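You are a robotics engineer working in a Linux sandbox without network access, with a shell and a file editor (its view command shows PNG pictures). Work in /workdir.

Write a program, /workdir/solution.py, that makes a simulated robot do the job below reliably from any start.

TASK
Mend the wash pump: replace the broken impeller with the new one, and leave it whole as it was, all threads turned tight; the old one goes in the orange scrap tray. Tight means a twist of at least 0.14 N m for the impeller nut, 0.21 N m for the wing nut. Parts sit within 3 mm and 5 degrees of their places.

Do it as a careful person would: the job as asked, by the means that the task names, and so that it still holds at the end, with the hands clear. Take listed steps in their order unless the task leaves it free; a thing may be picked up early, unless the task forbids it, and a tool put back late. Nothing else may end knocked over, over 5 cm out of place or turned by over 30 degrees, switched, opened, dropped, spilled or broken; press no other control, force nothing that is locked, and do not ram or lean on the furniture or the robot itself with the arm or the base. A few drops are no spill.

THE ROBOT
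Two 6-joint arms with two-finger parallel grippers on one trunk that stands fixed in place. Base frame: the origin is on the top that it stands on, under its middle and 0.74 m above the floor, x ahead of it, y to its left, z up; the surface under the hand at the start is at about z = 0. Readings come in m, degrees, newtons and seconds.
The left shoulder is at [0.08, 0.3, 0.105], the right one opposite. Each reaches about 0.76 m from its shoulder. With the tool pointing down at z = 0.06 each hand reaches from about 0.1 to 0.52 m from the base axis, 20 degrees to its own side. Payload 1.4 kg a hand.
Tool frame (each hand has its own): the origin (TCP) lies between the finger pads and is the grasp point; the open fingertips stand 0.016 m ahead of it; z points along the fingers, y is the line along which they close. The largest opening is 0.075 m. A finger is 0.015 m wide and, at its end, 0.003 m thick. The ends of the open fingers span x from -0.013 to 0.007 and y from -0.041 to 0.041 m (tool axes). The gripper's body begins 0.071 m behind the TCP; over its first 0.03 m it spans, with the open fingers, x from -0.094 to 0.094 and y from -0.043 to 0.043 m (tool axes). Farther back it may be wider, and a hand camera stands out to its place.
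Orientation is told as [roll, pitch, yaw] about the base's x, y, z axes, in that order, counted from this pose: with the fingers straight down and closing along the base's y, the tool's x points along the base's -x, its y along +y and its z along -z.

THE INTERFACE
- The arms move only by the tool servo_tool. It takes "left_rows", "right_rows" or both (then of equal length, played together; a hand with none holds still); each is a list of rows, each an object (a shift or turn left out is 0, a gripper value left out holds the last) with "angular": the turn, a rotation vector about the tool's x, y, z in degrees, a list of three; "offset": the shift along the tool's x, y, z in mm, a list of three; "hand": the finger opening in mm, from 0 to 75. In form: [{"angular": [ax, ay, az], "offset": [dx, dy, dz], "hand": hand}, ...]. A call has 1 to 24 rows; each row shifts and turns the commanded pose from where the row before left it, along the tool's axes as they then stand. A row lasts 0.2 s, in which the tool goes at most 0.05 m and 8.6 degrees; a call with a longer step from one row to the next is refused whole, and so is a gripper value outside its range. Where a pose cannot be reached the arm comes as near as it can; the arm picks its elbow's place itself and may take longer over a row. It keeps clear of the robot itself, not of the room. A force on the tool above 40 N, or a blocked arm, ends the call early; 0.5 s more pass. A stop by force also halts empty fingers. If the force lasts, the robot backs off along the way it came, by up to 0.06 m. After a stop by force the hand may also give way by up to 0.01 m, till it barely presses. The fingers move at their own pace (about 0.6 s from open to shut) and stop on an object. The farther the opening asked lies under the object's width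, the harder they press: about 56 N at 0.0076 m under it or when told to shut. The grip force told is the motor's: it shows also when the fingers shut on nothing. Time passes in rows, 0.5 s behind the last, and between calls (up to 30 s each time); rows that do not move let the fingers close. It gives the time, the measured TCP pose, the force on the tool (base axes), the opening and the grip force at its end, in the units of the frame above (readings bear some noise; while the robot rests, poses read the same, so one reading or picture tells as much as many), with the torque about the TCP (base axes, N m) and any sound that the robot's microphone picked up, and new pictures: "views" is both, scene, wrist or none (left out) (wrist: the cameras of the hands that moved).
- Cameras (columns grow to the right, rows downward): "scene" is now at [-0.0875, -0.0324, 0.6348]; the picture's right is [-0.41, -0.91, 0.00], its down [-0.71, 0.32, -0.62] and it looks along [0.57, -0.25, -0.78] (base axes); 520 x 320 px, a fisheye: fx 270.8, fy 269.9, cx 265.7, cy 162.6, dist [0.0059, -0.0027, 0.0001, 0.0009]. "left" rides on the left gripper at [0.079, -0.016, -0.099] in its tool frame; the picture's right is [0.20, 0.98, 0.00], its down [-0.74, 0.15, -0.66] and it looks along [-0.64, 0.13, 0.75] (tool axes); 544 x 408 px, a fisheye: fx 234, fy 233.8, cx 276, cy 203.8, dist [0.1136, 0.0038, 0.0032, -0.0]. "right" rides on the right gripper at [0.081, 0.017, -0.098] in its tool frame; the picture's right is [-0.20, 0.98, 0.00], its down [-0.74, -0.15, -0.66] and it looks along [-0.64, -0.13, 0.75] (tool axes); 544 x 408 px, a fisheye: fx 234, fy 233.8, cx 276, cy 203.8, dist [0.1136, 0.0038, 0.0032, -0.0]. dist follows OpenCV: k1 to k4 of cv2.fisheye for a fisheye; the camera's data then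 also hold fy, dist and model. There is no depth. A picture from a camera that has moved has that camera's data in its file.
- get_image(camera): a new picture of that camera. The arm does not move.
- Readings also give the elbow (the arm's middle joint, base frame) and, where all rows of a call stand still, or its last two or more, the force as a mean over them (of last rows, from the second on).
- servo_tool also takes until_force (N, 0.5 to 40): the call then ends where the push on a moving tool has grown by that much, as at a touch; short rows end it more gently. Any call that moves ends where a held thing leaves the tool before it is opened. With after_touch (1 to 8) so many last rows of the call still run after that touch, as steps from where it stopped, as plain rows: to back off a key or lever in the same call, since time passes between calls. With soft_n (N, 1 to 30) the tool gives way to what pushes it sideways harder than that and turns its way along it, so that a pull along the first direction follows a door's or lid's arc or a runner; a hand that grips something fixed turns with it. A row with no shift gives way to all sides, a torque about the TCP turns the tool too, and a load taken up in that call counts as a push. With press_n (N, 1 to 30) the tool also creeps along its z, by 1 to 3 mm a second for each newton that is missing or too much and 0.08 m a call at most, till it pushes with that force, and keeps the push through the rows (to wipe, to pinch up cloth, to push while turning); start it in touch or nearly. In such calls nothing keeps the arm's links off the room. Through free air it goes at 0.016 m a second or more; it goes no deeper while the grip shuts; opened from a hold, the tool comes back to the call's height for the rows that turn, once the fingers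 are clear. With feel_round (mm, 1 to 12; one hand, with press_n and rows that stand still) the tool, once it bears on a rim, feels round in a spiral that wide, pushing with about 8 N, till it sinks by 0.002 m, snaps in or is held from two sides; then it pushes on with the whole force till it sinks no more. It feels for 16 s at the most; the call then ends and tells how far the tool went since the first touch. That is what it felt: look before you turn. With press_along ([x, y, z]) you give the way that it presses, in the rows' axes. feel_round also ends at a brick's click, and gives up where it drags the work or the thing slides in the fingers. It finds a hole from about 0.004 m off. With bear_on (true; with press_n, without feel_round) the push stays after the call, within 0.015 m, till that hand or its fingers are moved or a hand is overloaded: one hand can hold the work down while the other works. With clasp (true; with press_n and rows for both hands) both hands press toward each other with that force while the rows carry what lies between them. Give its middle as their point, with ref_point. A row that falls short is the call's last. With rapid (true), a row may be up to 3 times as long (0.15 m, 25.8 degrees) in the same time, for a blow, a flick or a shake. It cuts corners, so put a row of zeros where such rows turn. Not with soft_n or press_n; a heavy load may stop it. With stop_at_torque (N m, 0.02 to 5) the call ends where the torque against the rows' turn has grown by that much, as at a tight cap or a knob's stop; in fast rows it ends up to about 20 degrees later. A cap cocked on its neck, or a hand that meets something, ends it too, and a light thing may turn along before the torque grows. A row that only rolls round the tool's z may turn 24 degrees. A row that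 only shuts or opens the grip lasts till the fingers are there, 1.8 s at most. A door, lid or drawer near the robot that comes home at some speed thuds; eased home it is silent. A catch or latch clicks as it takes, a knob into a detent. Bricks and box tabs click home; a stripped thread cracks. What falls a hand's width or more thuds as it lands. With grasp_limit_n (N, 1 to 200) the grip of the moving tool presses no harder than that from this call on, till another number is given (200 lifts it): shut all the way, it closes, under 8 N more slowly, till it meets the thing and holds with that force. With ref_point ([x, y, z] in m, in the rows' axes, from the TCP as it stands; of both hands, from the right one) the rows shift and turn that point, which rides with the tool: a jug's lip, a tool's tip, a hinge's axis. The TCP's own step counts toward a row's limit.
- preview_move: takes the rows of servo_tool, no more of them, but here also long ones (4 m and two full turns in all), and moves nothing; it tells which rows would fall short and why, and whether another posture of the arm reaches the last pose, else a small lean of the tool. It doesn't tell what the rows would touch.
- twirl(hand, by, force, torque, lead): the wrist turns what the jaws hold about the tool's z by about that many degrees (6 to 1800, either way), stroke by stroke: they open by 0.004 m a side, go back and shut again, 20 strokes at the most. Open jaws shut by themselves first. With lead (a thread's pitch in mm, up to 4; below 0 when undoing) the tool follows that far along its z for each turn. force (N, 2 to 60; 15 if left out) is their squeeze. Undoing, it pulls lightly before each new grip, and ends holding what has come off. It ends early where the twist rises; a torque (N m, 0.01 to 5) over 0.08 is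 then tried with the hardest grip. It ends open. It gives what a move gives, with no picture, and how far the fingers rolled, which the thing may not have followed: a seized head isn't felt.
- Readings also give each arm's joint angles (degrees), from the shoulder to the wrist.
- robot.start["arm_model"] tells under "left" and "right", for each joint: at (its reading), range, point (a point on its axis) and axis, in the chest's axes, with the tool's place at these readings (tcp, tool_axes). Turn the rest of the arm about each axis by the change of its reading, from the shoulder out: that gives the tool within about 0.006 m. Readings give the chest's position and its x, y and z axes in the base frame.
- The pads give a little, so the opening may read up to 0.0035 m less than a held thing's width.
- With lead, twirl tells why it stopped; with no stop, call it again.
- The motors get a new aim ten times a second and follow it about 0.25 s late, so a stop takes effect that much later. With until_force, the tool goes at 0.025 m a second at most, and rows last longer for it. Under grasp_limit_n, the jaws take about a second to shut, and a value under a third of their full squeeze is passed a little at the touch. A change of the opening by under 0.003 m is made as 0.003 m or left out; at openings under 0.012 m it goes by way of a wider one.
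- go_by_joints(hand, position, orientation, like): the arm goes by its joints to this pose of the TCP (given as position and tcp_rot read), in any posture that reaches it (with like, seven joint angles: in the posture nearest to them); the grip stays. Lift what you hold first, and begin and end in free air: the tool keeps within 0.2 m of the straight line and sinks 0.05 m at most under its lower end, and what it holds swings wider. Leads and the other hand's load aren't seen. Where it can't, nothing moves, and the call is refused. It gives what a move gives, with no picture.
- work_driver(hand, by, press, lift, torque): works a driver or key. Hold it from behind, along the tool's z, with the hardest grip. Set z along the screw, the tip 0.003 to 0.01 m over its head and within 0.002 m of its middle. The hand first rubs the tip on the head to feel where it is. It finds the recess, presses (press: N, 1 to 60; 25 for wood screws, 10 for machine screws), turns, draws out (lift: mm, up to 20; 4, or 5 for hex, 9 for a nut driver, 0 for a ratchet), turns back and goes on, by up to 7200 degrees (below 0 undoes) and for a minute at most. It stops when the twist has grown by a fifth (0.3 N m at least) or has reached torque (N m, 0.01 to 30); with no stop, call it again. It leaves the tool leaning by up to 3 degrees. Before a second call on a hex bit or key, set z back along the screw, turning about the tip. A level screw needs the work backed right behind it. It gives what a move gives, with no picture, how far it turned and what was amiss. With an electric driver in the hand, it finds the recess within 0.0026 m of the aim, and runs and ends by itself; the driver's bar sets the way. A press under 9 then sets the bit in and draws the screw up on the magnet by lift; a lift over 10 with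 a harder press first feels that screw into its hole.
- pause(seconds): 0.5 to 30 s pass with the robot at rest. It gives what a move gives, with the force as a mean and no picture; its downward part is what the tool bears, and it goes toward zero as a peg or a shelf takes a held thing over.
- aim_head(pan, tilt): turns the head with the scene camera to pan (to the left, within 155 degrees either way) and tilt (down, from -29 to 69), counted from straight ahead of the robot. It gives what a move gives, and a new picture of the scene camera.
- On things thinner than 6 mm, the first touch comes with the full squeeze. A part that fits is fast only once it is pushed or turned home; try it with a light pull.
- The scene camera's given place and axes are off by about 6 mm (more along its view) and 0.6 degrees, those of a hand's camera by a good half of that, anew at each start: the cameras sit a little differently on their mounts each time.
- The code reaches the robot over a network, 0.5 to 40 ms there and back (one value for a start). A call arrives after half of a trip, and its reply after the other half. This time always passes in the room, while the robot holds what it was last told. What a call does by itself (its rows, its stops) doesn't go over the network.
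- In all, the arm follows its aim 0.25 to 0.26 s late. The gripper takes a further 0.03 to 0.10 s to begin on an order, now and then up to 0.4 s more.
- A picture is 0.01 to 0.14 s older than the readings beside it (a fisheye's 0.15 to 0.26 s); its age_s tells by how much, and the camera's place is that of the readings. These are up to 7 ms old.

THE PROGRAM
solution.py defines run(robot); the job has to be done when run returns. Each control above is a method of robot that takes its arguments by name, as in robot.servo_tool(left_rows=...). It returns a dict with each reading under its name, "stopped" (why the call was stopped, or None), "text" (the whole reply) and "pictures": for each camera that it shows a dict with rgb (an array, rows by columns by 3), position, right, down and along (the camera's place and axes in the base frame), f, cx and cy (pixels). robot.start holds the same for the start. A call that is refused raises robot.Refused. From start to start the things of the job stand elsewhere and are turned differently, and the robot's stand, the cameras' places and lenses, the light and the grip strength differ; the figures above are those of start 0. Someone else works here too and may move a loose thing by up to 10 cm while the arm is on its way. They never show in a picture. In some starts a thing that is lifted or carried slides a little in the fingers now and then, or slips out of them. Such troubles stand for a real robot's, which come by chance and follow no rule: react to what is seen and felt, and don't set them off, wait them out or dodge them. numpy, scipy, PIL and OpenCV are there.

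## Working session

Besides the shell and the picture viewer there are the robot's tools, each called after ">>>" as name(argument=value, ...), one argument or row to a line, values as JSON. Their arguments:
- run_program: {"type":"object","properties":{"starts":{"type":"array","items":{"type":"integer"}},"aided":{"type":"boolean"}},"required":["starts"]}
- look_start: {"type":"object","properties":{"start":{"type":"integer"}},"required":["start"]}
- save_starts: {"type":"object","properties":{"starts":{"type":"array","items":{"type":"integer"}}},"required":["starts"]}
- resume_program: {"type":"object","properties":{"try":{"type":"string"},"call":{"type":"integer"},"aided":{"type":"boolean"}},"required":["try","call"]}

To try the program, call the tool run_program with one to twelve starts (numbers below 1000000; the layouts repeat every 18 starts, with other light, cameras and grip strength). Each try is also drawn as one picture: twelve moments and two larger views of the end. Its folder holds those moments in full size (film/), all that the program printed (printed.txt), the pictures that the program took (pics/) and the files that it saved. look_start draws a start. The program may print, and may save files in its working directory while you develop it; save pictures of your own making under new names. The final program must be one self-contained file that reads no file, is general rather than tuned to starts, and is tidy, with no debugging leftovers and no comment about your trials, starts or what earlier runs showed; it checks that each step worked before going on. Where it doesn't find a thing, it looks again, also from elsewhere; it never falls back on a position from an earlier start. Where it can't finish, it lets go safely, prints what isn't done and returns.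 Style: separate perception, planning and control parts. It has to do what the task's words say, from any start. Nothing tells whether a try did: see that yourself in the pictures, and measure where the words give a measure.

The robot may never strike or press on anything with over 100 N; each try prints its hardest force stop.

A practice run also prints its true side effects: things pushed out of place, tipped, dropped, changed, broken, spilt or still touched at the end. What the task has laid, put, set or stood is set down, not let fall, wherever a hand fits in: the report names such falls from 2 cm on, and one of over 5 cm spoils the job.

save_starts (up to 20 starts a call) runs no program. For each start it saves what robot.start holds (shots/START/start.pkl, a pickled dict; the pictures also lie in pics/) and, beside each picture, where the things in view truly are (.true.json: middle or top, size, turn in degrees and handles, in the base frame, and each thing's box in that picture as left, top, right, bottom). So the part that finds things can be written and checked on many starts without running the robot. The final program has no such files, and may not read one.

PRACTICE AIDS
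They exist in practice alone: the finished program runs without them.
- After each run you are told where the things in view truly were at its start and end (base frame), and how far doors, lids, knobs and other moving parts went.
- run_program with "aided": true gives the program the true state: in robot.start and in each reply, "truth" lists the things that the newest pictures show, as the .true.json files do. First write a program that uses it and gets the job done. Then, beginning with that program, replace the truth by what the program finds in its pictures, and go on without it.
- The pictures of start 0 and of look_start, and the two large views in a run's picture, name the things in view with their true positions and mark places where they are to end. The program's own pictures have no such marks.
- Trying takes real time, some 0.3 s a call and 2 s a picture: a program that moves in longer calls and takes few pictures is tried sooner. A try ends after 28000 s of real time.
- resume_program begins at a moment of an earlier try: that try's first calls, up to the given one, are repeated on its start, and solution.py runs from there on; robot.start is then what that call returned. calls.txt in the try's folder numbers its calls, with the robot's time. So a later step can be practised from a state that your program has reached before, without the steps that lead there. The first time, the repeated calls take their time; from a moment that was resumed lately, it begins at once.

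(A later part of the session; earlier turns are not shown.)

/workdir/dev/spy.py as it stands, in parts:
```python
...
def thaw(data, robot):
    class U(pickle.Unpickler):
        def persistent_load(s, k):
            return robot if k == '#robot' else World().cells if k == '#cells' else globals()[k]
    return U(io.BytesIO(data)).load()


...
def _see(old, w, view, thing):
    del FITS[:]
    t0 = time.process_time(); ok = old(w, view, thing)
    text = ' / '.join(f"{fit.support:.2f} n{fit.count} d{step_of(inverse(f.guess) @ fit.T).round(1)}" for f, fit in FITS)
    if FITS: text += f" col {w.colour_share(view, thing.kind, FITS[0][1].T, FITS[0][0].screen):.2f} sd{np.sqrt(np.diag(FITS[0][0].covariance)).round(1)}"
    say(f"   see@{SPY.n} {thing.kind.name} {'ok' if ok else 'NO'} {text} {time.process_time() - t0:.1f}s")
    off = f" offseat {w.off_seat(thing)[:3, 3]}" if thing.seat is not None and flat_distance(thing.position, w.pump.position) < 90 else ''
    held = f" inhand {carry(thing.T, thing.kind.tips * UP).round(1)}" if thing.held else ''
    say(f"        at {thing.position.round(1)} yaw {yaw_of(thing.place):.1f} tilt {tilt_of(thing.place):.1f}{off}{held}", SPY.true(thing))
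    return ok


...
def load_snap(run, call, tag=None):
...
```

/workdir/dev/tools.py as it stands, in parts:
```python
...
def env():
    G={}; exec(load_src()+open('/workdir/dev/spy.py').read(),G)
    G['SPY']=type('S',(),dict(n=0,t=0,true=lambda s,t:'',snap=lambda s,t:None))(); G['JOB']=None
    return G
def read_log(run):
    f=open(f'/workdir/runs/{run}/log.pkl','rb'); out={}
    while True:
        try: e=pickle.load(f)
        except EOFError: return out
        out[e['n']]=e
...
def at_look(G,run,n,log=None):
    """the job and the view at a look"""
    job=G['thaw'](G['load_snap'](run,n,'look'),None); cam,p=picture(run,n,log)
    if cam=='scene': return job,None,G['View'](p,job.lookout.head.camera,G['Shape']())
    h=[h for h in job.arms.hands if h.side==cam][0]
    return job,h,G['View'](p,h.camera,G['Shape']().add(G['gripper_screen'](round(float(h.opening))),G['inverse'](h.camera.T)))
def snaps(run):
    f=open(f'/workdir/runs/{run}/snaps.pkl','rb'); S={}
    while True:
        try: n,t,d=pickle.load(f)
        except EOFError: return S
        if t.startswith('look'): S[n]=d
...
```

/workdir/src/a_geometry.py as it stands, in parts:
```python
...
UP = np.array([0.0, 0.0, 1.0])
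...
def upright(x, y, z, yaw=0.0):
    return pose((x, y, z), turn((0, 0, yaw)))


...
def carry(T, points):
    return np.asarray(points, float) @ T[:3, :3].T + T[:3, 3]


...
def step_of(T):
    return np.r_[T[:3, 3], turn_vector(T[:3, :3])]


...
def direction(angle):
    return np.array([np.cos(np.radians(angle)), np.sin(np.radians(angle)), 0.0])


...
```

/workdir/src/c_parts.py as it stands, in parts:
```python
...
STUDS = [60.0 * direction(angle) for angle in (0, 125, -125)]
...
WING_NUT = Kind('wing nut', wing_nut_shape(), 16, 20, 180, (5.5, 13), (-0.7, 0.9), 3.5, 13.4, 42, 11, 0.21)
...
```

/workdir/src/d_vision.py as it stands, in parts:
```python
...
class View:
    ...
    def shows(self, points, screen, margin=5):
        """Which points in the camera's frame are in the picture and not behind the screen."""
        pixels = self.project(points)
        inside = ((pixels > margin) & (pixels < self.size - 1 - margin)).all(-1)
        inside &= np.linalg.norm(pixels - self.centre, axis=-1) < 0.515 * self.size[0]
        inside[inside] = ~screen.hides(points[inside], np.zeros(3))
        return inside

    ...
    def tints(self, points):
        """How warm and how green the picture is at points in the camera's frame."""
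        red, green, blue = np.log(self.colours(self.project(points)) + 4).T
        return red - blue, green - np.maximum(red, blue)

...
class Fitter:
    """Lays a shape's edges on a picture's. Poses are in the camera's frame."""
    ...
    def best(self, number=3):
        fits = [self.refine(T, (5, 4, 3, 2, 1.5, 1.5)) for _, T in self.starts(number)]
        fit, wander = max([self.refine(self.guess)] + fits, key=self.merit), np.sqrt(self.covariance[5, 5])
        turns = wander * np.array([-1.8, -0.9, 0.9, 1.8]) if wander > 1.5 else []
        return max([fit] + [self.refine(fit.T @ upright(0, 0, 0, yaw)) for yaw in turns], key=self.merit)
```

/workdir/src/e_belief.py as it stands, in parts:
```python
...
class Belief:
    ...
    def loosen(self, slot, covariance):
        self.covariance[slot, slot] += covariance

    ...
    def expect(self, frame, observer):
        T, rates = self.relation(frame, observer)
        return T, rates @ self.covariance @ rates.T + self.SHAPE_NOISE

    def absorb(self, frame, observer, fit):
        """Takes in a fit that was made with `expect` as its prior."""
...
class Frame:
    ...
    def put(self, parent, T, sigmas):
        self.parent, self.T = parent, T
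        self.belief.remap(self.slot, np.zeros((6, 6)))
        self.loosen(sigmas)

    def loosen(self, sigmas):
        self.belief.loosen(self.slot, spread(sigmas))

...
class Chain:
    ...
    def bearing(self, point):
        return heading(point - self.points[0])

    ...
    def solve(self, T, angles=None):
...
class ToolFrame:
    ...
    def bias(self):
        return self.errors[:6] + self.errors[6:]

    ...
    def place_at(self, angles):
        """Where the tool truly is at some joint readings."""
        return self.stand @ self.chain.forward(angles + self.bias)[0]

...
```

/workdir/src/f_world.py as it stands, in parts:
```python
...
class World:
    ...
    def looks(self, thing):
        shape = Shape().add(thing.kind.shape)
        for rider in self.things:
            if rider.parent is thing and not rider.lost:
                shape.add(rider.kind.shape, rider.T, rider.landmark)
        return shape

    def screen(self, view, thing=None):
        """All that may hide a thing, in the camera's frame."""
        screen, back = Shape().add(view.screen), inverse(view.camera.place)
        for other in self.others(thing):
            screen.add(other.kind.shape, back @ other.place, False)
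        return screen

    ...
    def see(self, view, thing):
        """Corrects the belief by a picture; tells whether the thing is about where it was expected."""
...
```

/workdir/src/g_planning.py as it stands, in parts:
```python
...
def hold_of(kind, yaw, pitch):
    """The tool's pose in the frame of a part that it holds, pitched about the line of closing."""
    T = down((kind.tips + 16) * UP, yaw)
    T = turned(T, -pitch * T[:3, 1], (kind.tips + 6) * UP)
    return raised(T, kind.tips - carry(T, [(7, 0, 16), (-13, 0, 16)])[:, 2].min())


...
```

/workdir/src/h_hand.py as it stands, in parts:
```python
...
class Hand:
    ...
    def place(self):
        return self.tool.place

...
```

```bash
cd /workdir && cat > /tmp/post.py <<'E'
import sys; sys.path.insert(0,'/workdir/dev')
from tools import *
import numpy as np, cv2
G=env(); globals().update({k:v for k,v in G.items() if not k.startswith('_') and k not in('run','sys','os')})
run='016_start32'; log=read_log(run); ims=[]
for n in range(40,79,2):
    job,h,v=at_look(G,run,n,log); w=job.world
    w.pump.put(None,upright(260,0,8,0),np.ones(6)*0.05)
    w.belief.loosen(h.tool.play,np.diag([.3,.5,.5,4,1.5,1.5])**2)
    before=h.tool.bias.copy(); p0=h.place
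    T,cov=w.belief.expect(w.pump,v.camera)
    fit=Fitter(v,w.looks(w.pump),w.screen(v,w.pump),T,cov).best(8)
    if fit.support>0.35: w.belief.absorb(w.pump,v.camera,fit)
    print(n,h.tool.angles.round(1),f'{fit.support:.2f} n{fit.count}',h.tool.bias.round(1),'true q4',round(h.tool.angles[3]+h.tool.bias[3],1),'pitch sum',round(h.tool.bias[1:4].sum(),1),'dTCP',(h.place[:3,3]-p0[:3,3]).round(0))
E
python3 /tmp/post.py
```

```text
40 [  -9.7    3.7   87.2   66.4   89.9 -109.5] 0.00 n0 [-0.  -0.1  0.9  9.1 -3.  -1.5] true q4 75.5 pitch sum 9.9 dTCP [0. 0. 0.]
42 [  -9.7    3.7   86.8   81.6   90.1 -108.3] 0.00 n0 [-0.  -0.1  0.9  9.1 -3.  -1.5] true q4 90.7 pitch sum 9.9 dTCP [0. 0. 0.]
44 [ -10.1   37.1   48.1   66.3   89.8 -109.9] 0.74 n12 [-0.  -0.1  0.9  9.9 -2.8 -2.1] true q4 76.1 pitch sum 10.7 dTCP [-3. -0. -1.]
46 [ -10.2   37.4   47.4   73.3   89.8 -110.1] 0.00 n0 [-0.  -0.1  0.9  9.1 -3.  -1.5] true q4 82.4 pitch sum 9.9 dTCP [0. 0. 0.]
48 [  -9.9   25.4   71.9   66.4   89.9 -110. ] 0.00 n0 [-0.  -0.1  0.9  9.1 -3.  -1.5] true q4 75.5 pitch sum 9.9 dTCP [0. 0. 0.]
50 [  -9.8   25.8   70.8   77.7   90.  -110.1] 0.00 n0 [-0.  -0.1  0.9  9.1 -3.  -1.5] true q4 86.8 pitch sum 9.9 dTCP [0. 0. 0.]
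52 [  -9.7   11.2   78.2   67.2   89.8 -110. ] 0.00 n0 [-0.  -0.1  0.9  9.1 -3.  -1.5] true q4 76.3 pitch sum 9.9 dTCP [0. 0. 0.]
54 [  -9.7   11.    78.6   80.4   90.  -110. ] 0.00 n0 [-0.  -0.1  0.9  9.1 -3.  -1.5] true q4 89.5 pitch sum 9.9 dTCP [0. 0. 0.]
56 [  35.1   11.3   73.3   66.9   90.4 -103.7] 0.68 n69 [-0.1  0.1  1.   9.8 -2.8 -0.8] true q4 76.7 pitch sum 10.9 dTCP [-2. -3. -3.]
58 [ 34.7  10.4  74.2  80.9  89.4 -73.4] 0.65 n124 [-0.   0.1  0.9  9.2 -2.5 -1. ] true q4 90.1 pitch sum 10.2 dTCP [ 0. -1. -1.]
60 [  35.    30.3   49.2   66.4   90.1 -109.7] 0.00 n0 [-0.  -0.1  0.9  9.1 -3.  -1.5] true q4 75.5 pitch sum 9.9 dTCP [0. 0. 0.]
62 [  35.2   30.6   48.8   77.2   89.5 -108.8] 0.69 n17 [ 0.  -0.4  0.7  6.  -5.  -0.2] true q4 83.2 pitch sum 6.3 dTCP [ 6. 12.  7.]
64 [  60.    31.4   45.8   67.1   90.3 -109.8] 0.65 n198 [-0.1  0.1  0.9  9.6 -3.1 -0.6] true q4 76.8 pitch sum 10.7 dTCP [-1. -3. -4.]
66 [  59.9   31.1   45.7   79.8   89.3 -109.9] 0.67 n183 [-0.1  0.   0.9  9.  -2.6 -0.9] true q4 88.9 pitch sum 10.0 dTCP [ 2. -2. -2.]
68 [  60.1   10.9   70.5   67.2   90.2 -109.8] 0.71 n218 [-0.  -0.   1.   9.7 -3.2 -0.8] true q4 76.9 pitch sum 10.6 dTCP [-2. -2. -2.]
70 [60.  10.4 71.4 81.4 89.6 -6.8] 0.71 n308 [-0.1 -0.2  0.9  9.1 -2.9 -1.3] true q4 90.5 pitch sum 9.9 dTCP [ 0. -1.  0.]
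72 [ 79.7  10.5  71.1  66.6  90.1 100.1] 0.70 n141 [-0.  -0.2  0.9  9.7 -2.9 -0.5] true q4 76.3 pitch sum 10.3 dTCP [-0. -2. -0.]
74 [80.1 10.1 71.9 82.  89.7 60.4] 0.66 n218 [-0.1 -0.3  0.7  9.3 -3.  -1. ] true q4 91.3 pitch sum 9.8 dTCP [-0. -0.  1.]
76 [ 80.1  29.7  48.5  65.9  90.2 109.5] 0.77 n15 [-0.  -0.1  0.8 10.4 -2.7 -1.6] true q4 76.2 pitch sum 11.1 dTCP [ 0. -5. -2.]
78 [ 80.2  30.1  48.1  82.1  89.6 106.7] 0.72 n94 [-0.1 -0.1  0.9  9.2 -2.8 -0.9] true q4 91.3 pitch sum 10.0 dTCP [ 1.  0. -0.]
```

```bash
cd /workdir && cat > /tmp/post2.py <<'E'
import sys; sys.path.insert(0,'/workdir/dev')
from tools import *
import numpy as np, cv2
G=env(); globals().update({k:v for k,v in G.items() if not k.startswith('_') and k not in('run','sys','os')})
run='016_start32'; log=read_log(run); ims=[]
for n in range(42,79,4):
    job,h,v=at_look(G,run,n,log)
    print(n,h.tool.angles.round(1),'IK of true',h.chain.solve(h.place,h.tool.angles).round(1))
print(step_of(h.tool.stand))
for run in ('014_start20','014_start21','014_start22','014_start25','014_start31','014_start34','014_start36','012_start30','012_start33','012_start24'):
    S=snaps(run); job=thaw(S[min(k for k in S if k>=38)],None); log=read_log(run)
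    for h in job.arms.hands:
        q=np.array(log[0]['r'][h.side+'_joint angles'])[[0,1,3,4,5,6]]
        print(run,h.side[0],step_of(h.tool.stand).round(1),h.tool.errors[:6].round(1),'start',q,'IK of true',h.chain.solve(h.tool.place_at(q),q).round(1))
E
python3 /tmp/post2.py
```

```text
42 [  -9.7    3.7   86.8   81.6   90.1 -108.3] IK of true [  -9.2   12.3   78.2   90.8   87.7 -109.2]Traceback (most recent call last):
  File "/tmp/post2.py", line 8, in <module>
    print(n,h.tool.angles.round(1),'IK of true',h.chain.solve(h.place,h.tool.angles).round(1))
                                                ^^^^^^^^^^^^^^^^^^^^^^^^^^^^^^^^^^^^^^^^^^
AttributeError: 'NoneType' object has no attribute 'round'
```

```bash
cd /workdir && sed -i 's/h.chain.solve(h.place,h.tool.angles).round(1)/h.chain.solve(h.place,h.tool.angles)/' /tmp/post2.py && python3 /tmp/post2.py
```

```text
42 [  -9.7    3.7   86.8   81.6   90.1 -108.3] IK of true [  -9.23   12.32   78.18   90.79   87.72 -109.18]
46 [ -10.2   37.4   47.4   73.3   89.8 -110.1] IK of true None
50 [  -9.8   25.8   70.8   77.7   90.  -110.1] IK of true [  -9.49   36.9    54.49   92.04   87.62 -111.18]
54 [  -9.7   11.    78.6   80.4   90.  -110. ] IK of true [  -9.25   20.25   67.75   91.09   87.64 -110.99]
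58 [ 34.7  10.4  74.2  80.9  89.4 -73.4] IK of true [ 30.42  17.67  67.02  90.79  87.03 -79.22]
62 [  35.2   30.6   48.8   77.2   89.5 -108.8] IK of true [  31.75   43.31   29.22   94.11   86.65 -113.84]
66 [  59.9   31.1   45.7   79.8   89.3 -109.9] IK of true [  54.92   37.09   38.59   91.54   86.08 -116.43]
70 [60.  10.4 71.4 81.4 89.6 -6.8] IK of true [ 53.68  14.45  69.06  90.31  86.78 -14.58]
74 [80.1 10.1 71.9 82.  89.7 60.4] IK of true [72.9  10.98 73.79 90.1  86.71 51.66]
78 [ 80.2  30.1  48.1  82.1  89.6 106.7] IK of true [74.48 30.74 50.32 90.12 86.44 99.39]
[ 43.43  -8.52 -10.23  -0.77  -0.57   0.  ]
014_start20 l [14.9 -3.2 -9.6  0.1 -0.6  0. ] [-0.1 -0.6 -0.1  3.4 -1.  -0.3] start [ 0.3 24.7 74.9 80.1 89.8  0.5] IK of true [ 0.7 26.8 71.9 83.1 88.9  0.8]
014_start20 r [20.7 -2.6 -9.6 -0.6 -0.6  0. ] [ 0.2 -0.2  0.3  4.4 -0.6  1.5] start [ 0.3 24.9 72.9 81.8 89.7  0.4] IK of true [ 0.6 29.  67.3 87.2 89.7  2. ]
014_start21 l [-16.7  -1.2  -4.6   0.2  -0.3  -0. ] [ 0.1 -0.3 -0.4 -4.2  0.3  1. ] start [ 0.3 24.9 72.3 83.  89.7  0.5] IK of true [ 0.7 20.  78.7 76.3 90.2  1.8]
014_start21 r [-6.   0.5 -3.3 -0.3 -0.2  0. ] [ 0.6 -0.2 -0.5 -1.   2.2  4.1] start [ 0.2 24.8 72.8 82.5 89.7 -0.3] IK of true [ 1.1 22.8 74.9 80.5 92.2  4.2]
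014_start22 l [ 6.4  1.3 -9.1  0.4 -0.5  0. ] [-0.3 -0.3 -0.2  1.5 -1.4  1.7] start [ 0.2 24.7 73.4 81.6 89.6  0.4] IK of true [ 0.  25.  73.  82.1 88.6  2.2]
014_start22 r [ 6.9 -1.9 -7.9 -0.4 -0.5 -0. ] [-0.2 -0.3 -0.3  2.  -0.5  5. ] start [ 0.2 24.9 72.8 82.1 89.7 -0.4] IK of true [ 0.  25.5 71.7 83.5 89.6  4.6]
014_start25 l [-5.3 -9.5 -5.  -0.1 -0.2 -0. ] [ 0.2 -0.8 -0.3 -1.1  1.9 -3.3] start [ 0.2 24.8 72.6 82.5 89.8  0.5] IK of true [ 1.8 22.4 75.6 79.6 91.7 -1.4]
014_start25 r [ 6.2  2.8 -5.5 -0.1 -0.3  0. ] [ 0.4 -0.8  0.   1.5  1.5  2.4] start [ 0.2 24.8 72.8 82.1 89.6  0.4] IK of true [ 1.  25.  72.1 83.1 91.2  3.2]
014_start31 l [ 0.4  1.6 -6.4  0.4 -0.5  0. ] [-0.1 -0.   0.  -0.4 -0.7  1.8] start [ 0.2 25.1 71.4 83.4 89.7  0.4] IK of true [ 0.2 24.2 72.6 82.1 89.5  2.3]
014_start31 r [12.4  8.8 -8.4 -0.3 -0.5 -0. ] [-0.1 -0.7  0.1  2.4  1.6 -1.6] start [ 0.2 24.8 72.8 82.  89.7  0.5] IK of true [ 1.6 26.4 70.3 84.2 91.6  0.4]
014_start34 l [11.4 -4.6 -7.8  0.2 -0.3  0. ] [-0.4 -0.5  0.   2.7 -0.1  0.3] start [ 0.2 24.5 75.3 79.6 89.7  0.5] IK of true [ 0.6 26.3 73.1 82.  89.8  1.6]
014_start34 r [-1.4  2.7 -6.8 -0.2 -0.4 -0. ] [-0.2 -0.4 -0.1 -0.7 -1.3 -1.7] start [ 0.2 24.8 72.8 82.3 89.8  0.5] IK of true [ 0.5 23.3 74.8 80.1 88.7 -0.6]
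014_start36 l [-7.2  0.9 -3.8  0.5 -0.5  0. ] [-0.1  0.1  0.  -1.7 -0.9  0.7] start [ 0.2 24.9 72.6 82.8 89.7  0.5] IK of true [ 0.4 22.4 75.7 80.1 89.2  1.5]
014_start36 r [ 13.1   4.8 -10.8  -0.3  -0.6   0. ] [ 0.6 -0.9  0.   3.   1.1 -2.7] start [ 0.2 24.8 72.8 82.  89.9  0.5] IK of true [ 1.7 26.2 70.6 84.4 91.3 -1.2]
012_start30 l [13.1 -2.2 -5.6  0.2  0.1 -0. ] [ 0.  -0.3  0.   3.2  0.2  2. ] start [ 0.2 24.6 76.3 78.5 89.7  0.5] IK of true [ 0.7 27.6 72.7 82.1 90.   2.9]
012_start30 r [ 4.4 -0.3 -6.8 -0.1 -0.4  0. ] [ 0.2 -0.7 -0.2  0.6 -1.  -2. ] start [ 0.3 24.9 72.8 82.2 89.8  0.6] IK of true [ 0.6 24.5 72.8 81.9 88.9 -1.3]
012_start33 l [13.5 -1.5 -8.4  0.4 -0.7  0. ] [-0.1  0.   0.1  2.8 -0.3  1.7] start [ 0.3 24.5 76.3 78.6 89.7  0.5] IK of true [ 0.8 26.7 73.3 81.6 89.9  2.7]
012_start33 r [  7.2   1.9 -10.6  -0.2  -0.4   0. ] [ 0.1 -0.8 -0.2  1.9 -1.  -1.2] start [ 0.2 24.8 72.8 82.1 89.8  0.5] IK of true [ 0.7 24.9 72.7 82.5 89.  -0.3]
012_start24 l [10.4  2.3 -8.1  0.2 -0.1  0. ] [-0.6 -0.5 -0.1  2.7 -2.9  2.2] start [ 0.3 24.7 74.5 80.3 89.6  0.4] IK of true [-0.5 26.6 72.5 82.5 86.9  2.4]
012_start24 r [ 12.9   0.2 -10.7  -0.5  -0.8   0. ] [ 0.1 -0.5  0.   2.6 -0.5  0.3] start [ 0.3 24.8 72.8 82.1 89.7  0.5] IK of true [ 0.7 26.2 70.6 84.2 89.6  1.2]
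```

```bash
cd /workdir && grep -h "plan wing nut" runs/014_start{20,21,22,25,31,32,34,36}/trace.txt | awk '{printf "%s %s %s; ", $6,$8,$10} END{print ""}' ; cat > /tmp/phys.py <<'E'
import sys; sys.path.insert(0,'/workdir/dev'); sys.path.insert(0,'/tmp')
from tools import *
import numpy as np, cv2
G=env(); globals().update({k:v for k,v in G.items() if not k.startswith('_') and k not in('run','sys','os')})
job=thaw(load_snap('014_start32',38,'step'),None)
for py in (-100,-50,0,50):
  for h in job.arms.hands:
    out=[]
    for stud in STUDS+[np.zeros(3)]:
        p=np.array([260,py,8+(102+6+9 if stud.any() else 83+6+9)])+stud
        row=[]
        for pitch in (0,4,8,14):
            hold=hold_of(WING_NUT,0,pitch); b=h.chain.bearing(p); worst=0
            for tw in (-90,-60,-30,0,30,60,90):
                q=h.chain.solve(upright(*p,b+tw)@hold); worst=max(worst,200 if q is None else q[3])
            row.append(round(worst))
        out.append(row)
    print(py,h.side[0],out)
E
python3 /tmp/phys.py
```

```text
left 73 4; left 72 -0; right 72 -0; right -13 -0; left -51 -0; left -63 4; right 72 8; left 72 2; right 72 -0; right -24 -0; left -62 2; left -31 2; right -14 8; left 72 6; left 72 -0; right 72 -0; right 73 6; left 72 -0; right 72 -0; right -25 -0; left -66 -0; right -17 6; right 73 -0; right 72 -0; right 72 -0; right 73 -0; left 73 -0; left -261 -0; right -261 -0; left 72 -0; left 72 -0; left 72 -0; left -36 -0; left -46 -0; left -59 -0; right 73 -0; right 72 -0; right 72 -0; right -52 -0; right -42 -0; right -28 -0; 
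-100 l [[200, 200, 200, 200], [95, 87, 87, 88], [200, 200, 200, 200], [200, 200, 95, 96]]
-100 r [[85, 82, 82, 83], [82, 80, 81, 82], [81, 81, 81, 82], [77, 76, 76, 77]]
-50 l [[200, 200, 98, 99], [86, 83, 83, 84], [200, 200, 96, 97], [93, 85, 85, 85]]
-50 r [[89, 84, 84, 85], [86, 82, 83, 84], [80, 80, 80, 81], [79, 77, 77, 78]]
0 l [[98, 89, 89, 89], [82, 81, 81, 82], [94, 87, 87, 88], [84, 79, 80, 81]]
0 r [[98, 89, 89, 89], [94, 87, 87, 88], [82, 81, 81, 82], [84, 79, 80, 81]]
50 l [[89, 84, 84, 85], [80, 80, 81, 81], [86, 82, 83, 84], [79, 77, 77, 78]]
50 r [[200, 200, 98, 99], [200, 200, 96, 97], [86, 83, 83, 84], [93, 85, 85, 85]]
```

```bash
cd /workdir && for s in 20 21 25 34 36; do echo "== $s"; awk '/====== step/{printf "\nstep %s: ", $3} /felt /{printf "%s@%s ", $2,$4}' runs/014_start$s/trace.txt | grep "@"; grep -h "^   ! " runs/014_start$s/trace.txt | grep -v "stopped in row" | sed -E 's/^ +! [0-9]+ //' | cut -c1-60 | sed -E 's/[-0-9.]+/N/g' | sort | uniq -c; done
```

```text
== 20
step 10: 0.140@68.9 0.268@58.9 
step 13: 0.110@72.7 0.218@62.7 0.275@52.7 0.393@45.7 
step 14: 0.120@75.2 0.220@65.2 0.280@55.2 0.343@48.7 
step 15: 0.120@71.9 0.220@61.9 0.282@51.9 0.365@45.6 
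== 21
step 10: 0.140@71.6 0.210@61.6 0.300@55.1 
step 13: 0.130@73.0 0.225@63.0 0.285@53.0 0.375@47.0 
step 14: 0.115@72.1 0.185@62.1 0.312@52.1 0.315@48.9 0.388@45.9 
step 15: 0.140@74.8 0.195@64.8 0.320@54.8 0.307@52.3 0.370@48.6 
== 25
step 10: 0.125@65.3 0.190@55.3 0.300@46.8 
step 13: 0.155@73.4 0.210@63.4 0.320@53.4 0.390@50.9 
step 14: 0.150@73.4 0.208@63.4 0.285@53.4 0.355@47.4 
step 15: 0.125@77.7 0.205@67.7 0.275@57.7 0.358@50.7 
== 34
step 10: 0.152@-98.8 0.295@-108.8 
step 13: 0.145@71.8 0.225@61.8 0.273@51.8 0.387@44.6 
step 14: 0.140@71.8 0.205@61.8 0.290@51.8 0.338@46.3 
step 15: 0.140@74.3 0.210@64.3 0.277@54.3 0.358@47.5 
== 36
step 10: 0.145@63.5 0.220@53.5 0.292@48.0 
step 13: 0.150@73.0 0.215@63.0 0.275@53.0 0.350@46.0 
step 14: 0.135@75.6 0.185@65.6 0.220@55.6 0.373@45.6 
step 15: 0.155@76.1 0.200@66.1 0.287@56.1 0.365@50.4 
```

```bash
cd /workdir && for s in 20 21 25 34 36; do echo "== $s"; awk '/====== step/{if(last && st>=9) print st, last; st=$3; last=""} /offseat/ && /^ +at/{last=$0}' runs/014_start$s/trace.txt | sed -E 's/ +/ /g; s/at \[[^]]*\]//; s/true \[[^]]*\]//' | cut -c1-170; done
```

```text
== 20
9  yaw -35.8 tilt 0.5 offseat [ 0.2 -0.14 0.22] |  yaw 7.0 tilt 0 offseat [0. 0. 0.]
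10  yaw 149.9 tilt 0.1 offseat [0.03 0.01 0.34] |  yaw 61.0 tilt 0 offseat [0. 0. 0.]
11  yaw 0.1 tilt 0.1 offseat [-0.32 -0.69 -0.3 ] |  yaw -92.0 tilt 0 offseat [ 0. -1. 0.]
12  yaw 0.8 tilt 0.1 offseat [ 0.22 0.22 -0.31] |  yaw -90.0 tilt 0 offseat [-6. 0. 0.]
13  yaw -52.5 tilt 0.1 offseat [ 0.02 -0.01 -1.02] |  yaw 127.0 tilt 0 offseat [0.41 0.15 0. ]
14  yaw -164.5 tilt 0.1 offseat [-0.01 -0.03 0.03] |  yaw 16.0 tilt 0 offseat [0.41 0.85 0. ]
15  yaw -157.2 tilt 0.1 offseat [-0. -0.04 -0.18] |  yaw 24.0 tilt 0 offseat [ 0. -1. 0.]
== 21
9  yaw -15.1 tilt 0.1 offseat [-0.06 0.03 0.65] |  yaw -1.0 tilt 0 offseat [0. 0. 0.]
10  yaw 145.1 tilt 0.1 offseat [0.01 0. 0.37] |  yaw 56.0 tilt 0 offseat [0. 0. 0.]
11  yaw 0.5 tilt 0.1 offseat [-0.78 0.31 -0.18] |  yaw -90.0 tilt 0 offseat [-1. 0. 0.]
12  yaw 0.6 tilt 0.0 offseat [ 0.13 -0.05 -0.34] |  yaw -90.0 tilt 0 offseat [-6. 0. 0.]
13  yaw -50.1 tilt 0.1 offseat [ 0. -0. -0.28] |  yaw 129.0 tilt 0 offseat [-0.59 0.15 0. ]
14  yaw -166.1 tilt 0.1 offseat [-0. 0.02 -0.2 ] |  yaw 14.0 tilt 0 offseat [0.41 0.85 0. ]
15  yaw -57.2 tilt 0.1 offseat [ 0.04 -0.01 -0.11] |  yaw 123.0 tilt 0 offseat [0. 0. 0.]
== 25
9  yaw 45.9 tilt 0.5 offseat [ 0.21 -0.11 0.7 ] |  yaw 41.0 tilt 0 offseat [1. 0. 0.]
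10  yaw 122.8 tilt 0.1 offseat [-0.01 0.01 0.56] |  yaw 50.0 tilt 0 offseat [0. 0. 0.]
11  yaw 0.3 tilt 0.0 offseat [-0.62 0.71 -0.21] |  yaw -90.0 tilt 0 offseat [0. 1. 0.]
12  yaw 0.4 tilt 0.2 offseat [ 0.4 -0.25 -0.25] |  yaw -90.0 tilt 0 offseat [-6. 0. 0.]
13  yaw -47.8 tilt 0.1 offseat [ 0.02 -0. -0.74] |  yaw 132.0 tilt 0 offseat [0.41 0.15 0. ]
14  yaw -164.8 tilt 0.2 offseat [-0.01 -0.01 0.3 ] |  yaw 15.0 tilt 0 offseat [-0.45 0.25 0. ]
15  yaw -55.8 tilt 0.1 offseat [ 0.04 -0.01 -0.48] |  yaw 124.0 tilt 0 offseat [-0.01 1.05 0. ]
== 34
9  yaw 124.4 tilt 0.6 offseat [0.05 0.34 0.32] |  yaw 13.0 tilt 0 offseat [0. 0. 0.]
10  yaw 145.7 tilt 0.1 offseat [-0. 0.01 0.73] |  yaw 60.0 tilt 0 offseat [0. 0. 0.]
11  yaw -0.2 tilt 0.2 offseat [ 0.08 -0.61 -0.41] |  yaw -90.0 tilt 0 offseat [ 0. -1. 0.]
12  yaw -0.2 tilt 0.1 offseat [ 0.56 -0.23 -0.33] |  yaw -90.0 tilt 0 offseat [-6. 0. 0.]
13  yaw -171.8 tilt 0.0 offseat [-0.01 0.01 -0.85] |  yaw 9.0 tilt 0 offseat [-0.59 0.15 0. ]
14  yaw -158.9 tilt 0.1 offseat [-0.01 0.01 -0.03] |  yaw 22.0 tilt 0 offseat [-0.45 0.25 0. ]
15  yaw -150.5 tilt 0.0 offseat [ 0.01 -0.05 -0.86] |  yaw 30.0 tilt 0 offseat [-0.01 1.05 0. ]
== 36
9  yaw 32.1 tilt 0.3 offseat [ 0.72 -0.06 0.08] |  yaw 90.0 tilt 0 offseat [0. 0. 0.]
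10  yaw 153.2 tilt 0.1 offseat [ 0.03 -0. 0.47] |  yaw 69.0 tilt 0 offseat [0. 0. 0.]
11  yaw 0.5 tilt 0.1 offseat [ 0.36 -0.27 -0.08] |  yaw -90.0 tilt 0 offseat [0. 0. 0.]
12  yaw 0.3 tilt 0.1 offseat [-0.53 0.16 -0.34] |  yaw -90.0 tilt 0 offseat [-7. 0. 0.]
13  yaw -66.9 tilt 0.1 offseat [ 0.02 -0.01 -0.27] |  yaw 113.0 tilt 0 offseat [-0.59 0.15 0. ]
14  yaw -53.1 tilt 0.1 offseat [0.04 0. 0.07] |  yaw 127.0 tilt 0 offseat [ 0.41 -0.15 0. ]
15  yaw -67.0 tilt 0.1 offseat [ 0.02 -0.01 -0.39] |  yaw 113.0 tilt 0 offseat [0. 1. 0.]
```

```bash
cd /workdir && for s in 20 21 25 34 36 31; do echo "== $s"; grep -h "see@.* NO\|search@" runs/014_start$s/trace.txt | cut -c1-200; awk '/see@/{split($0,a," "); s=a[2]" "a[3]; for(i=1;i<=NF;i++) if($i=="ok"){v=$(i+1); if(v<0.55) print "low", $0}}' runs/014_start$s/trace.txt | cut -c1-200; done
```

```text
== 20
   search@3 motor ok (array([285.,   0.,   0.]), 620) at [258.5  -5.4   8. ] yaw 0.1 tilt 0.0 4.7s 
   search@3 scrap tray ok (array([285.,   0.,   0.]), 620) at [ 249.5 -317.     7.6] yaw -0.5 tilt 2.4 3.0s | true [ 250. -310.    8.] yaw -90.0 tilt 0
   search@3 new impeller ok (array([285.,   0.,   0.]), 620) at [ 290.3 -163.4    7.9] yaw 0.0 tilt 1.0 1.0s | true [ 289. -155.    8.] yaw 44.0 tilt 0
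low    see@470 wing nut ok 0.50 n51 d[-0.1 -0.   0.   0.1 -0.1  0. ] / 0.53 n51 d[-0.   0.1  0.1  0.4 -0.5 -0.1] col 1.00 sd[0.4 0.3 0.6 0.7 0.6 0.6] 0.1s
== 21
   search@3 motor ok (array([285.,   0.,   0.]), 620) at [267.4  -0.7   8. ] yaw 0.2 tilt 0.0 4.9s 
   search@3 scrap tray ok (array([285.,   0.,   0.]), 620) at [ 279.  -259.7    7.7] yaw 35.2 tilt 1.4 1.2s | true [ 269. -258.    8.] yaw 36.0 tilt 0
   search@3 new impeller ok (array([285.,   0.,   0.]), 620) at [ 151.1 -177.3    8.2] yaw -0.0 tilt 1.5 1.0s | true [ 140. -174.    8.] yaw 14.0 tilt 0
   see@541 wing nut NO 0.14 n90 d[ 2.  -0.5 -1.   0.  -0.1 -0.1] / 0.16 n90 d[ 4.   9.5 -0.1  0.   0.  -6.5] col 0.00 sd[0.9 0.8 0.8 0.5 0.5 0.6] 0.1s
   search@541 wing nut ok (array([379.14, 156.09,   9.12]), 135) at [350.8 216.7   8.7] yaw 166.9 tilt 0.4 0.7s | true [350. 219.   8.] yaw -13.0 tilt 0
== 25
   search@3 motor ok (array([285.,   0.,   0.]), 620) at [257.4   2.3   8. ] yaw 0.3 tilt 0.0 4.9s 
   search@3 scrap tray ok (array([285.,   0.,   0.]), 620) at [ 248.3 -310.     7.6] yaw 0.6 tilt 1.7 1.3s | true [ 250. -310.    8.] yaw -90.0 tilt 0
   search@3 new impeller ok (array([285.,   0.,   0.]), 620) at [ 243.3 -213.6    8.4] yaw 0.0 tilt 1.7 1.0s | true [ 244. -212.    8.] yaw -5.0 tilt 0
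low    see@137 wing nut ok 0.31 n60 d[ 0.5  0.4 -0.4 -0.1 -0.   2.4] / 0.78 n49 d[-5.6 -1.8  1.9 -0.5 -1.  -3.9] col 1.00 sd[0.8 0.5 0.8 0.9 1.5 5. ] 0.2s
== 34
   search@3 motor ok (array([285.,   0.,   0.]), 620) at [261.8  58.5   8. ] yaw 0.7 tilt 0.0 4.7s 
   search@3 scrap tray ok (array([285.,   0.,   0.]), 620) at [ 256.  -252.6    7.8] yaw 1.2 tilt 2.1 3.6s | true [ 250. -260.    8.] yaw -90.0 tilt 0
   search@3 new impeller ok (array([285.,   0.,   0.]), 620) at [ 281.9 -101.     8.3] yaw -0.0 tilt 2.0 1.1s | true [ 277. -107.    8.] yaw -112.0 tilt 0
== 36
   search@3 motor ok (array([285.,   0.,   0.]), 620) at [253.4 -94.5   8. ] yaw 0.8 tilt 0.0 4.7s | true [ 260. -100.    8.] yaw -90.0 tilt 0
   search@3 scrap tray ok (array([285.,   0.,   0.]), 620) at [ 224.8 -380.3    7.9] yaw 82.3 tilt 2.1 3.3s | true [ 229. -386.    8.] yaw 171.0 tilt 0
   search@3 new impeller ok (array([285.,   0.,   0.]), 620) at [ 216.9 -257.9    7.8] yaw -0.0 tilt 1.3 1.0s | true [ 222. -261.    8.] yaw 57.0 tilt 0
== 31
   search@3 motor ok (array([285.,   0.,   0.]), 620) at [267.8 -43.    8. ] yaw 0.3 tilt 0.0 4.8s 
   search@3 scrap tray ok (array([285.,   0.,   0.]), 620) at [ 259.8 -355.1    7.6] yaw -0.2 tilt 1.9 3.9s | true [ 250. -360.    8.] yaw -90.0 tilt 0
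   search@3 new impeller ok (array([285.,   0.,   0.]), 620) at [ 238.9 -175.4    8.5] yaw 0.0 tilt 2.9 1.0s | true [ 228. -179.    8.] yaw -29.0 tilt 0
   see@327 new impeller NO 0.74 n104 d[-0.2  0.3 -0.2  0.1  0.  -0. ] / 0.74 n104 d[-0.4  0.5  0.1  0.3  0.4 -0. ] col 0.46 sd[ 0.6  0.4  0.6  0.5  0.5 10. ] 0.2s
   see@335 new impeller NO 0.67 n91 d[-0.2  0.1  0.1  0.2  0.1  0. ] / 0.72 n91 d[-0.7  0.7  1.1  0.6  0.4 -0.1] col 0.38 sd[0.3 0.3 0.4 0.5 0.5 1. ] 0.1s
```

```bash
cd /workdir && cat > /tmp/col.py <<'E'
import sys; sys.path.insert(0,'/workdir/dev')
from tools import *
import numpy as np, cv2, re
G=env(); globals().update({k:v for k,v in G.items() if not k.startswith('_') and k not in('run','sys','os')})
attr={'new impeller':'new','old impeller':'old','impeller nut':'cap','guide ring':'ring','housing':'housing','scrap tray':'tray'}
for run in sorted(r for r in os.listdir('/workdir/runs') if r.startswith('014') or r.startswith('012')):
    log=read_log(run); out={}
    for l in open(f'/workdir/runs/{run}/trace.txt'):
        m=re.match(r' +see@(\d+) (new impeller|old impeller|impeller nut|guide ring|housing|scrap tray) (ok|NO) ([\d.]+)',l)
        if m and float(m[4])>0.55 and m[2] in sys.argv[1:]:
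            try: job,h,v=at_look(G,run,int(m[1]),log)
            except Exception as e: continue
            w=job.world; th=getattr(w,attr[m[2]]); T,cov=w.belief.expect(th,v.camera); sc=w.screen(v,th)
            T=Fitter(v,w.looks(th),sc,T,cov).best().T
            r,hh=th.kind.face
            pts=carry(T,[r*direction(a)+hh*UP for a in range(0,360,15)]); pts=pts[v.shows(pts,sc)]
            if len(pts)>4:
                wa,gr=v.tints(pts); out.setdefault(m[2],[]).append(f"{np.percentile(wa,15):.2f}..{np.percentile(wa,85):.2f}/{np.percentile(gr,85):.2f}")
    for k,x in out.items(): print(run,k,' '.join(x))
E
python3 /tmp/col.py "new impeller" "old impeller"
```

```text
012_start18 old impeller 0.52..0.94/-0.24
012_start18 new impeller 0.07..0.29/-0.03 0.12..0.30/-0.06 0.12..0.31/-0.05 0.12..0.36/-0.06 0.17..0.37/-0.08 0.20..0.32/-0.08
012_start19 new impeller 0.34..0.47/-0.15 0.37..0.46/-0.16 0.33..0.43/-0.16 0.34..0.43/-0.16 0.29..0.41/-0.14
012_start23 new impeller 0.11..0.21/-0.06 0.12..0.25/-0.06 0.12..0.24/-0.06 0.12..0.24/-0.07 0.12..0.24/-0.06 0.11..0.24/-0.06
012_start24 old impeller 0.77..0.92/-0.35
012_start24 new impeller 0.12..0.26/-0.05 0.16..0.31/-0.08 0.14..0.30/-0.07 0.15..0.33/-0.07 0.17..0.34/-0.07 0.13..0.31/-0.05
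012_start30 new impeller 0.04..0.11/-0.02 0.07..0.15/-0.03 0.09..0.15/-0.04 0.05..0.18/-0.03 0.06..0.17/-0.03 0.06..0.19/-0.03 0.07..0.14/-0.03
012_start33 old impeller 0.87..1.06/-0.43 0.87..1.03/-0.43
012_start33 new impeller 0.26..0.39/-0.13 0.26..0.43/-0.13 0.24..0.37/-0.12 0.29..0.37/-0.14
014_start20 old impeller 0.82..1.00/-0.40 0.72..0.98/-0.36 0.82..1.01/-0.38
014_start20 new impeller 0.20..0.33/-0.10 0.18..0.35/-0.09 0.20..0.36/-0.10 0.23..0.35/-0.11 0.22..0.37/-0.10 0.23..0.35/-0.11 0.20..0.33/-0.10
014_start21 old impeller 0.76..0.96/-0.35 0.78..1.00/-0.35 0.80..1.01/-0.36
014_start21 new impeller 0.01..0.29/0.00 0.08..0.33/-0.01 0.13..0.32/-0.02 0.01..0.32/-0.00 0.02..0.33/-0.00 0.08..0.34/-0.01 0.01..0.32/-0.00
014_start25 old impeller 0.77..0.97/-0.36 0.73..0.94/-0.36 0.79..1.07/-0.37
014_start25 new impeller 0.16..0.27/-0.08 0.11..0.28/-0.07 0.12..0.22/-0.06 0.15..0.28/-0.08 0.15..0.29/-0.08 0.15..0.29/-0.08 0.16..0.27/-0.08
014_start31 old impeller 0.89..1.12/-0.42 0.77..1.10/-0.36 0.86..1.14/-0.41
014_start31 new impeller 0.29..0.46/-0.14 0.34..0.49/-0.16 0.35..0.50/-0.17 0.36..0.51/-0.18 0.35..0.50/-0.16 0.38..0.48/-0.18 0.32..0.48/-0.15
014_start34 old impeller 0.78..1.00/-0.39 0.58..0.94/-0.28 0.80..0.98/-0.40
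014_start34 new impeller 0.23..0.35/-0.11 0.23..0.37/-0.12 0.21..0.36/-0.11 0.25..0.36/-0.13 0.26..0.38/-0.13 0.25..0.37/-0.12 0.22..0.34/-0.11
014_start36 old impeller 0.77..1.06/-0.38 0.66..0.91/-0.33 0.73..0.99/-0.34
014_start36 new impeller 0.08..0.26/-0.06 0.09..0.25/-0.07 0.12..0.27/-0.08 0.12..0.29/-0.09 0.09..0.30/-0.08 0.11..0.30/-0.09 0.15..0.28/-0.10
```

```bash
cd /workdir && cat > /tmp/col2.py <<'E'
import sys; sys.path.insert(0,'/workdir/dev')
from tools import *
import numpy as np, cv2, re
for run in sorted(r for r in os.listdir('/workdir/runs') if r.startswith('014') or r.startswith('012')):
    out=[]
    for cam in ('scene','left','right'):
        fs=sorted(glob.glob(f'/workdir/runs/{run}/pics/*_{cam}.png')); fs=fs[1:2] if cam=='scene' else fs[5:8]
        v=[]
        for f in fs:
            im=cv2.GaussianBlur(cv2.imread(f)[...,::-1].astype(np.float32),(0,0),1.5); r,g,b=np.log(im+4).transpose(2,0,1)
            m=(g-np.maximum(r,b)>0.06)&(im.mean(2)>25)
            v.append((np.median((r-b)[m]),np.median((g-np.maximum(r,b))[m]),np.median(im[...,1][m]),m.mean()))
        v=np.mean(v,0); out.append(f"{cam} w{v[0]:.2f} g{v[1]:.2f} L{v[2]:.0f} {v[3]:.2f}")
    print(run,' | '.join(out))
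E
python3 /tmp/col2.py
```

```text
012_start18 scene w0.08 g0.24 L97 0.12 | left w0.09 g0.21 L109 0.22 | right w0.10 g0.22 L118 0.21
012_start19 scene w0.14 g0.20 L96 0.13 | left w0.14 g0.20 L97 0.22 | right w0.19 g0.18 L102 0.22
012_start23 scene w0.02 g0.23 L120 0.13 | left w0.01 g0.23 L140 0.22 | right w-0.01 g0.24 L121 0.23
012_start24 scene w0.21 g0.12 L118 0.12 | left w0.02 g0.24 L131 0.23 | right w0.07 g0.23 L131 0.23
012_start30 scene w0.09 g0.20 L89 0.12 | left w-0.04 g0.21 L97 0.23 | right w-0.09 g0.21 L114 0.21
012_start33 scene w0.11 g0.20 L91 0.12 | left w0.11 g0.20 L99 0.21 | right w0.16 g0.17 L98 0.21
014_start20 scene w0.06 g0.25 L101 0.13 | left w0.13 g0.19 L116 0.22 | right w0.12 g0.20 L113 0.23
014_start21 scene w-0.09 g0.25 L126 0.14 | left w0.07 g0.23 L142 0.21 | right w0.09 g0.21 L196 0.23
014_start22 scene w0.06 g0.23 L97 0.13 | left w-0.01 g0.25 L108 0.23 | right w0.13 g0.18 L108 0.22
014_start25 scene w-0.10 g0.21 L134 0.13 | left w0.07 g0.21 L150 0.23 | right w0.04 g0.22 L138 0.23
014_start31 scene w0.20 g0.16 L91 0.11 | left w0.11 g0.21 L92 0.22 | right w0.25 g0.15 L100 0.20
014_start32 scene w0.10 g0.20 L127 0.13 | left w0.12 g0.18 L130 0.22 | right w0.14 g0.18 L137 0.23
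014_start34 scene w0.10 g0.21 L101 0.12 | left w0.01 g0.26 L132 0.22 | right w0.11 g0.20 L112 0.22
014_start36 scene w0.09 g0.20 L104 0.12 | left w0.03 g0.22 L114 0.22 | right w0.06 g0.20 L106 0.21
```

```bash
cd /workdir && grep -n "search@\|see@.*NO" runs/014_start32/trace.txt | cut -c1-220 | head -20; cat dev/crops.py
```

```text
4:   search@3 motor ok (array([285.,   0.,   0.]), 620) at [253.2  -5.4   8. ] yaw 0.1 tilt 0.0 4.7s 
5:   search@3 scrap tray ok (array([285.,   0.,   0.]), 620) at [ 241.7 -316.9    7.6] yaw 0.0 tilt 2.3 2.8s | true [ 250. -310.    8.] yaw -90.0 tilt 0
6:   search@3 new impeller ok (array([285.,   0.,   0.]), 620) at [ 108.3 -101.2    8.1] yaw 0.1 tilt 6.5 1.0s | true [113. -94.  -2.] yaw 128.0 tilt 12
87:   see@64 motor NO 0.10 n274 d[-0.1  0.4 -0.   0.  -0.  -0. ] / 0.21 n291 d[16.   1.3 -0.  -0.1  0.1 -0.3] col 0.74 sd[1.  1.2 0.6 0.2 0.2 0.3] 0.3s
89:   search@64 wing nut NO (array([320.  ,   3.83, 111.63]), 180) at [320.    3.8 111.6] yaw -58.7 tilt 0.0 0.8s 
91:   see@66 motor NO 0.14 n296 d[ 0.3 -0.5  0.1 -0.  -0.   0. ] / 0.19 n278 d[-6.  -7.  -0.1  0.  -0.  -1.2] col 0.86 sd[1.  1.1 0.5 0.2 0.2 0.3] 0.3s
93:   search@66 wing nut NO (array([320.  ,   3.83, 111.63]), 180) at [320.    3.8 111.6] yaw -58.7 tilt 0.0 0.8s 
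95:   see@68 motor NO 0.10 n273 d[-0.6  0.   0.1 -0.   0.  -0.1] / 0.15 n283 d[ 7.2 -4.2 -0.1  0.   0.  -2. ] col 0.80 sd[1.1 1.2 0.7 0.2 0.2 0.3] 0.3s
97:   search@68 wing nut NO (array([320.  ,   3.83, 111.63]), 180) at [320.    3.8 111.6] yaw -58.7 tilt 0.0 0.8s 
99:   see@70 motor NO 0.12 n296 d[-0.4 -0.2  0.  -0.   0.  -0. ] / 0.14 n296 d[-0.2  0.  -0.2  0.  -0.  -0.5] col 0.71 sd[1.3 1.5 0.9 0.2 0.2 0.3] 0.3s
101:   search@70 wing nut ok (array([350,  90,   0]), 180) at [504.1 127.6   8. ] yaw -6.2 tilt 1.9 0.8s | true [342.  24. 111.] yaw 88.0 tilt 0
105:   see@72 motor NO 0.15 n212 d[-0.3 -0.3 -0.  -0.   0.  -0. ] / 0.22 n227 d[13.8  6.6  0.2 -0.   0.  -0.8] col 0.88 sd[0.9 1.  0.5 0.2 0.2 0.3] 0.3s
107:   search@72 motor ok (array([260.01,   3.  ,   8.06]), 135) at [289.1   1.7   8. ] yaw 27.1 tilt 0.1 3.0s | true [288.  -2.   8.] yaw -64.0 tilt 0
"""crops.py attr kindname half scale cols run:call ... -> v/crops.png"""
import os; os.environ['OMP_NUM_THREADS']='1'
import sys,re; sys.path.insert(0,'/workdir/dev'); from tools import *
G=env(); globals().update(G); ims=[]; attr,half,S,cols=sys.argv[1],*map(int,sys.argv[2:5])
for a in sys.argv[5:]:
    run,n=a.split(':'); n=int(n); run=run.replace('s','_start')
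    job,h,v=at_look(G,run,n); w=job.world; c=eval('w.'+attr)
    T,C=w.belief.expect(c,v.camera); F=Fitter(v,w.looks(c),w.screen(v,c),T,C+c.mishap); fit=F.best()
    ims.append(crop(v,carry(fit.T,(0,0,c.kind.height/2)),half,S,None if os.environ.get('PLAIN') else carry(fit.T,F.visible(fit.T)[:,:3]),f"{a[4:]} {fit.support:.2f}"))
tile(ims,cols,'/workdir/v/crops.png')
```

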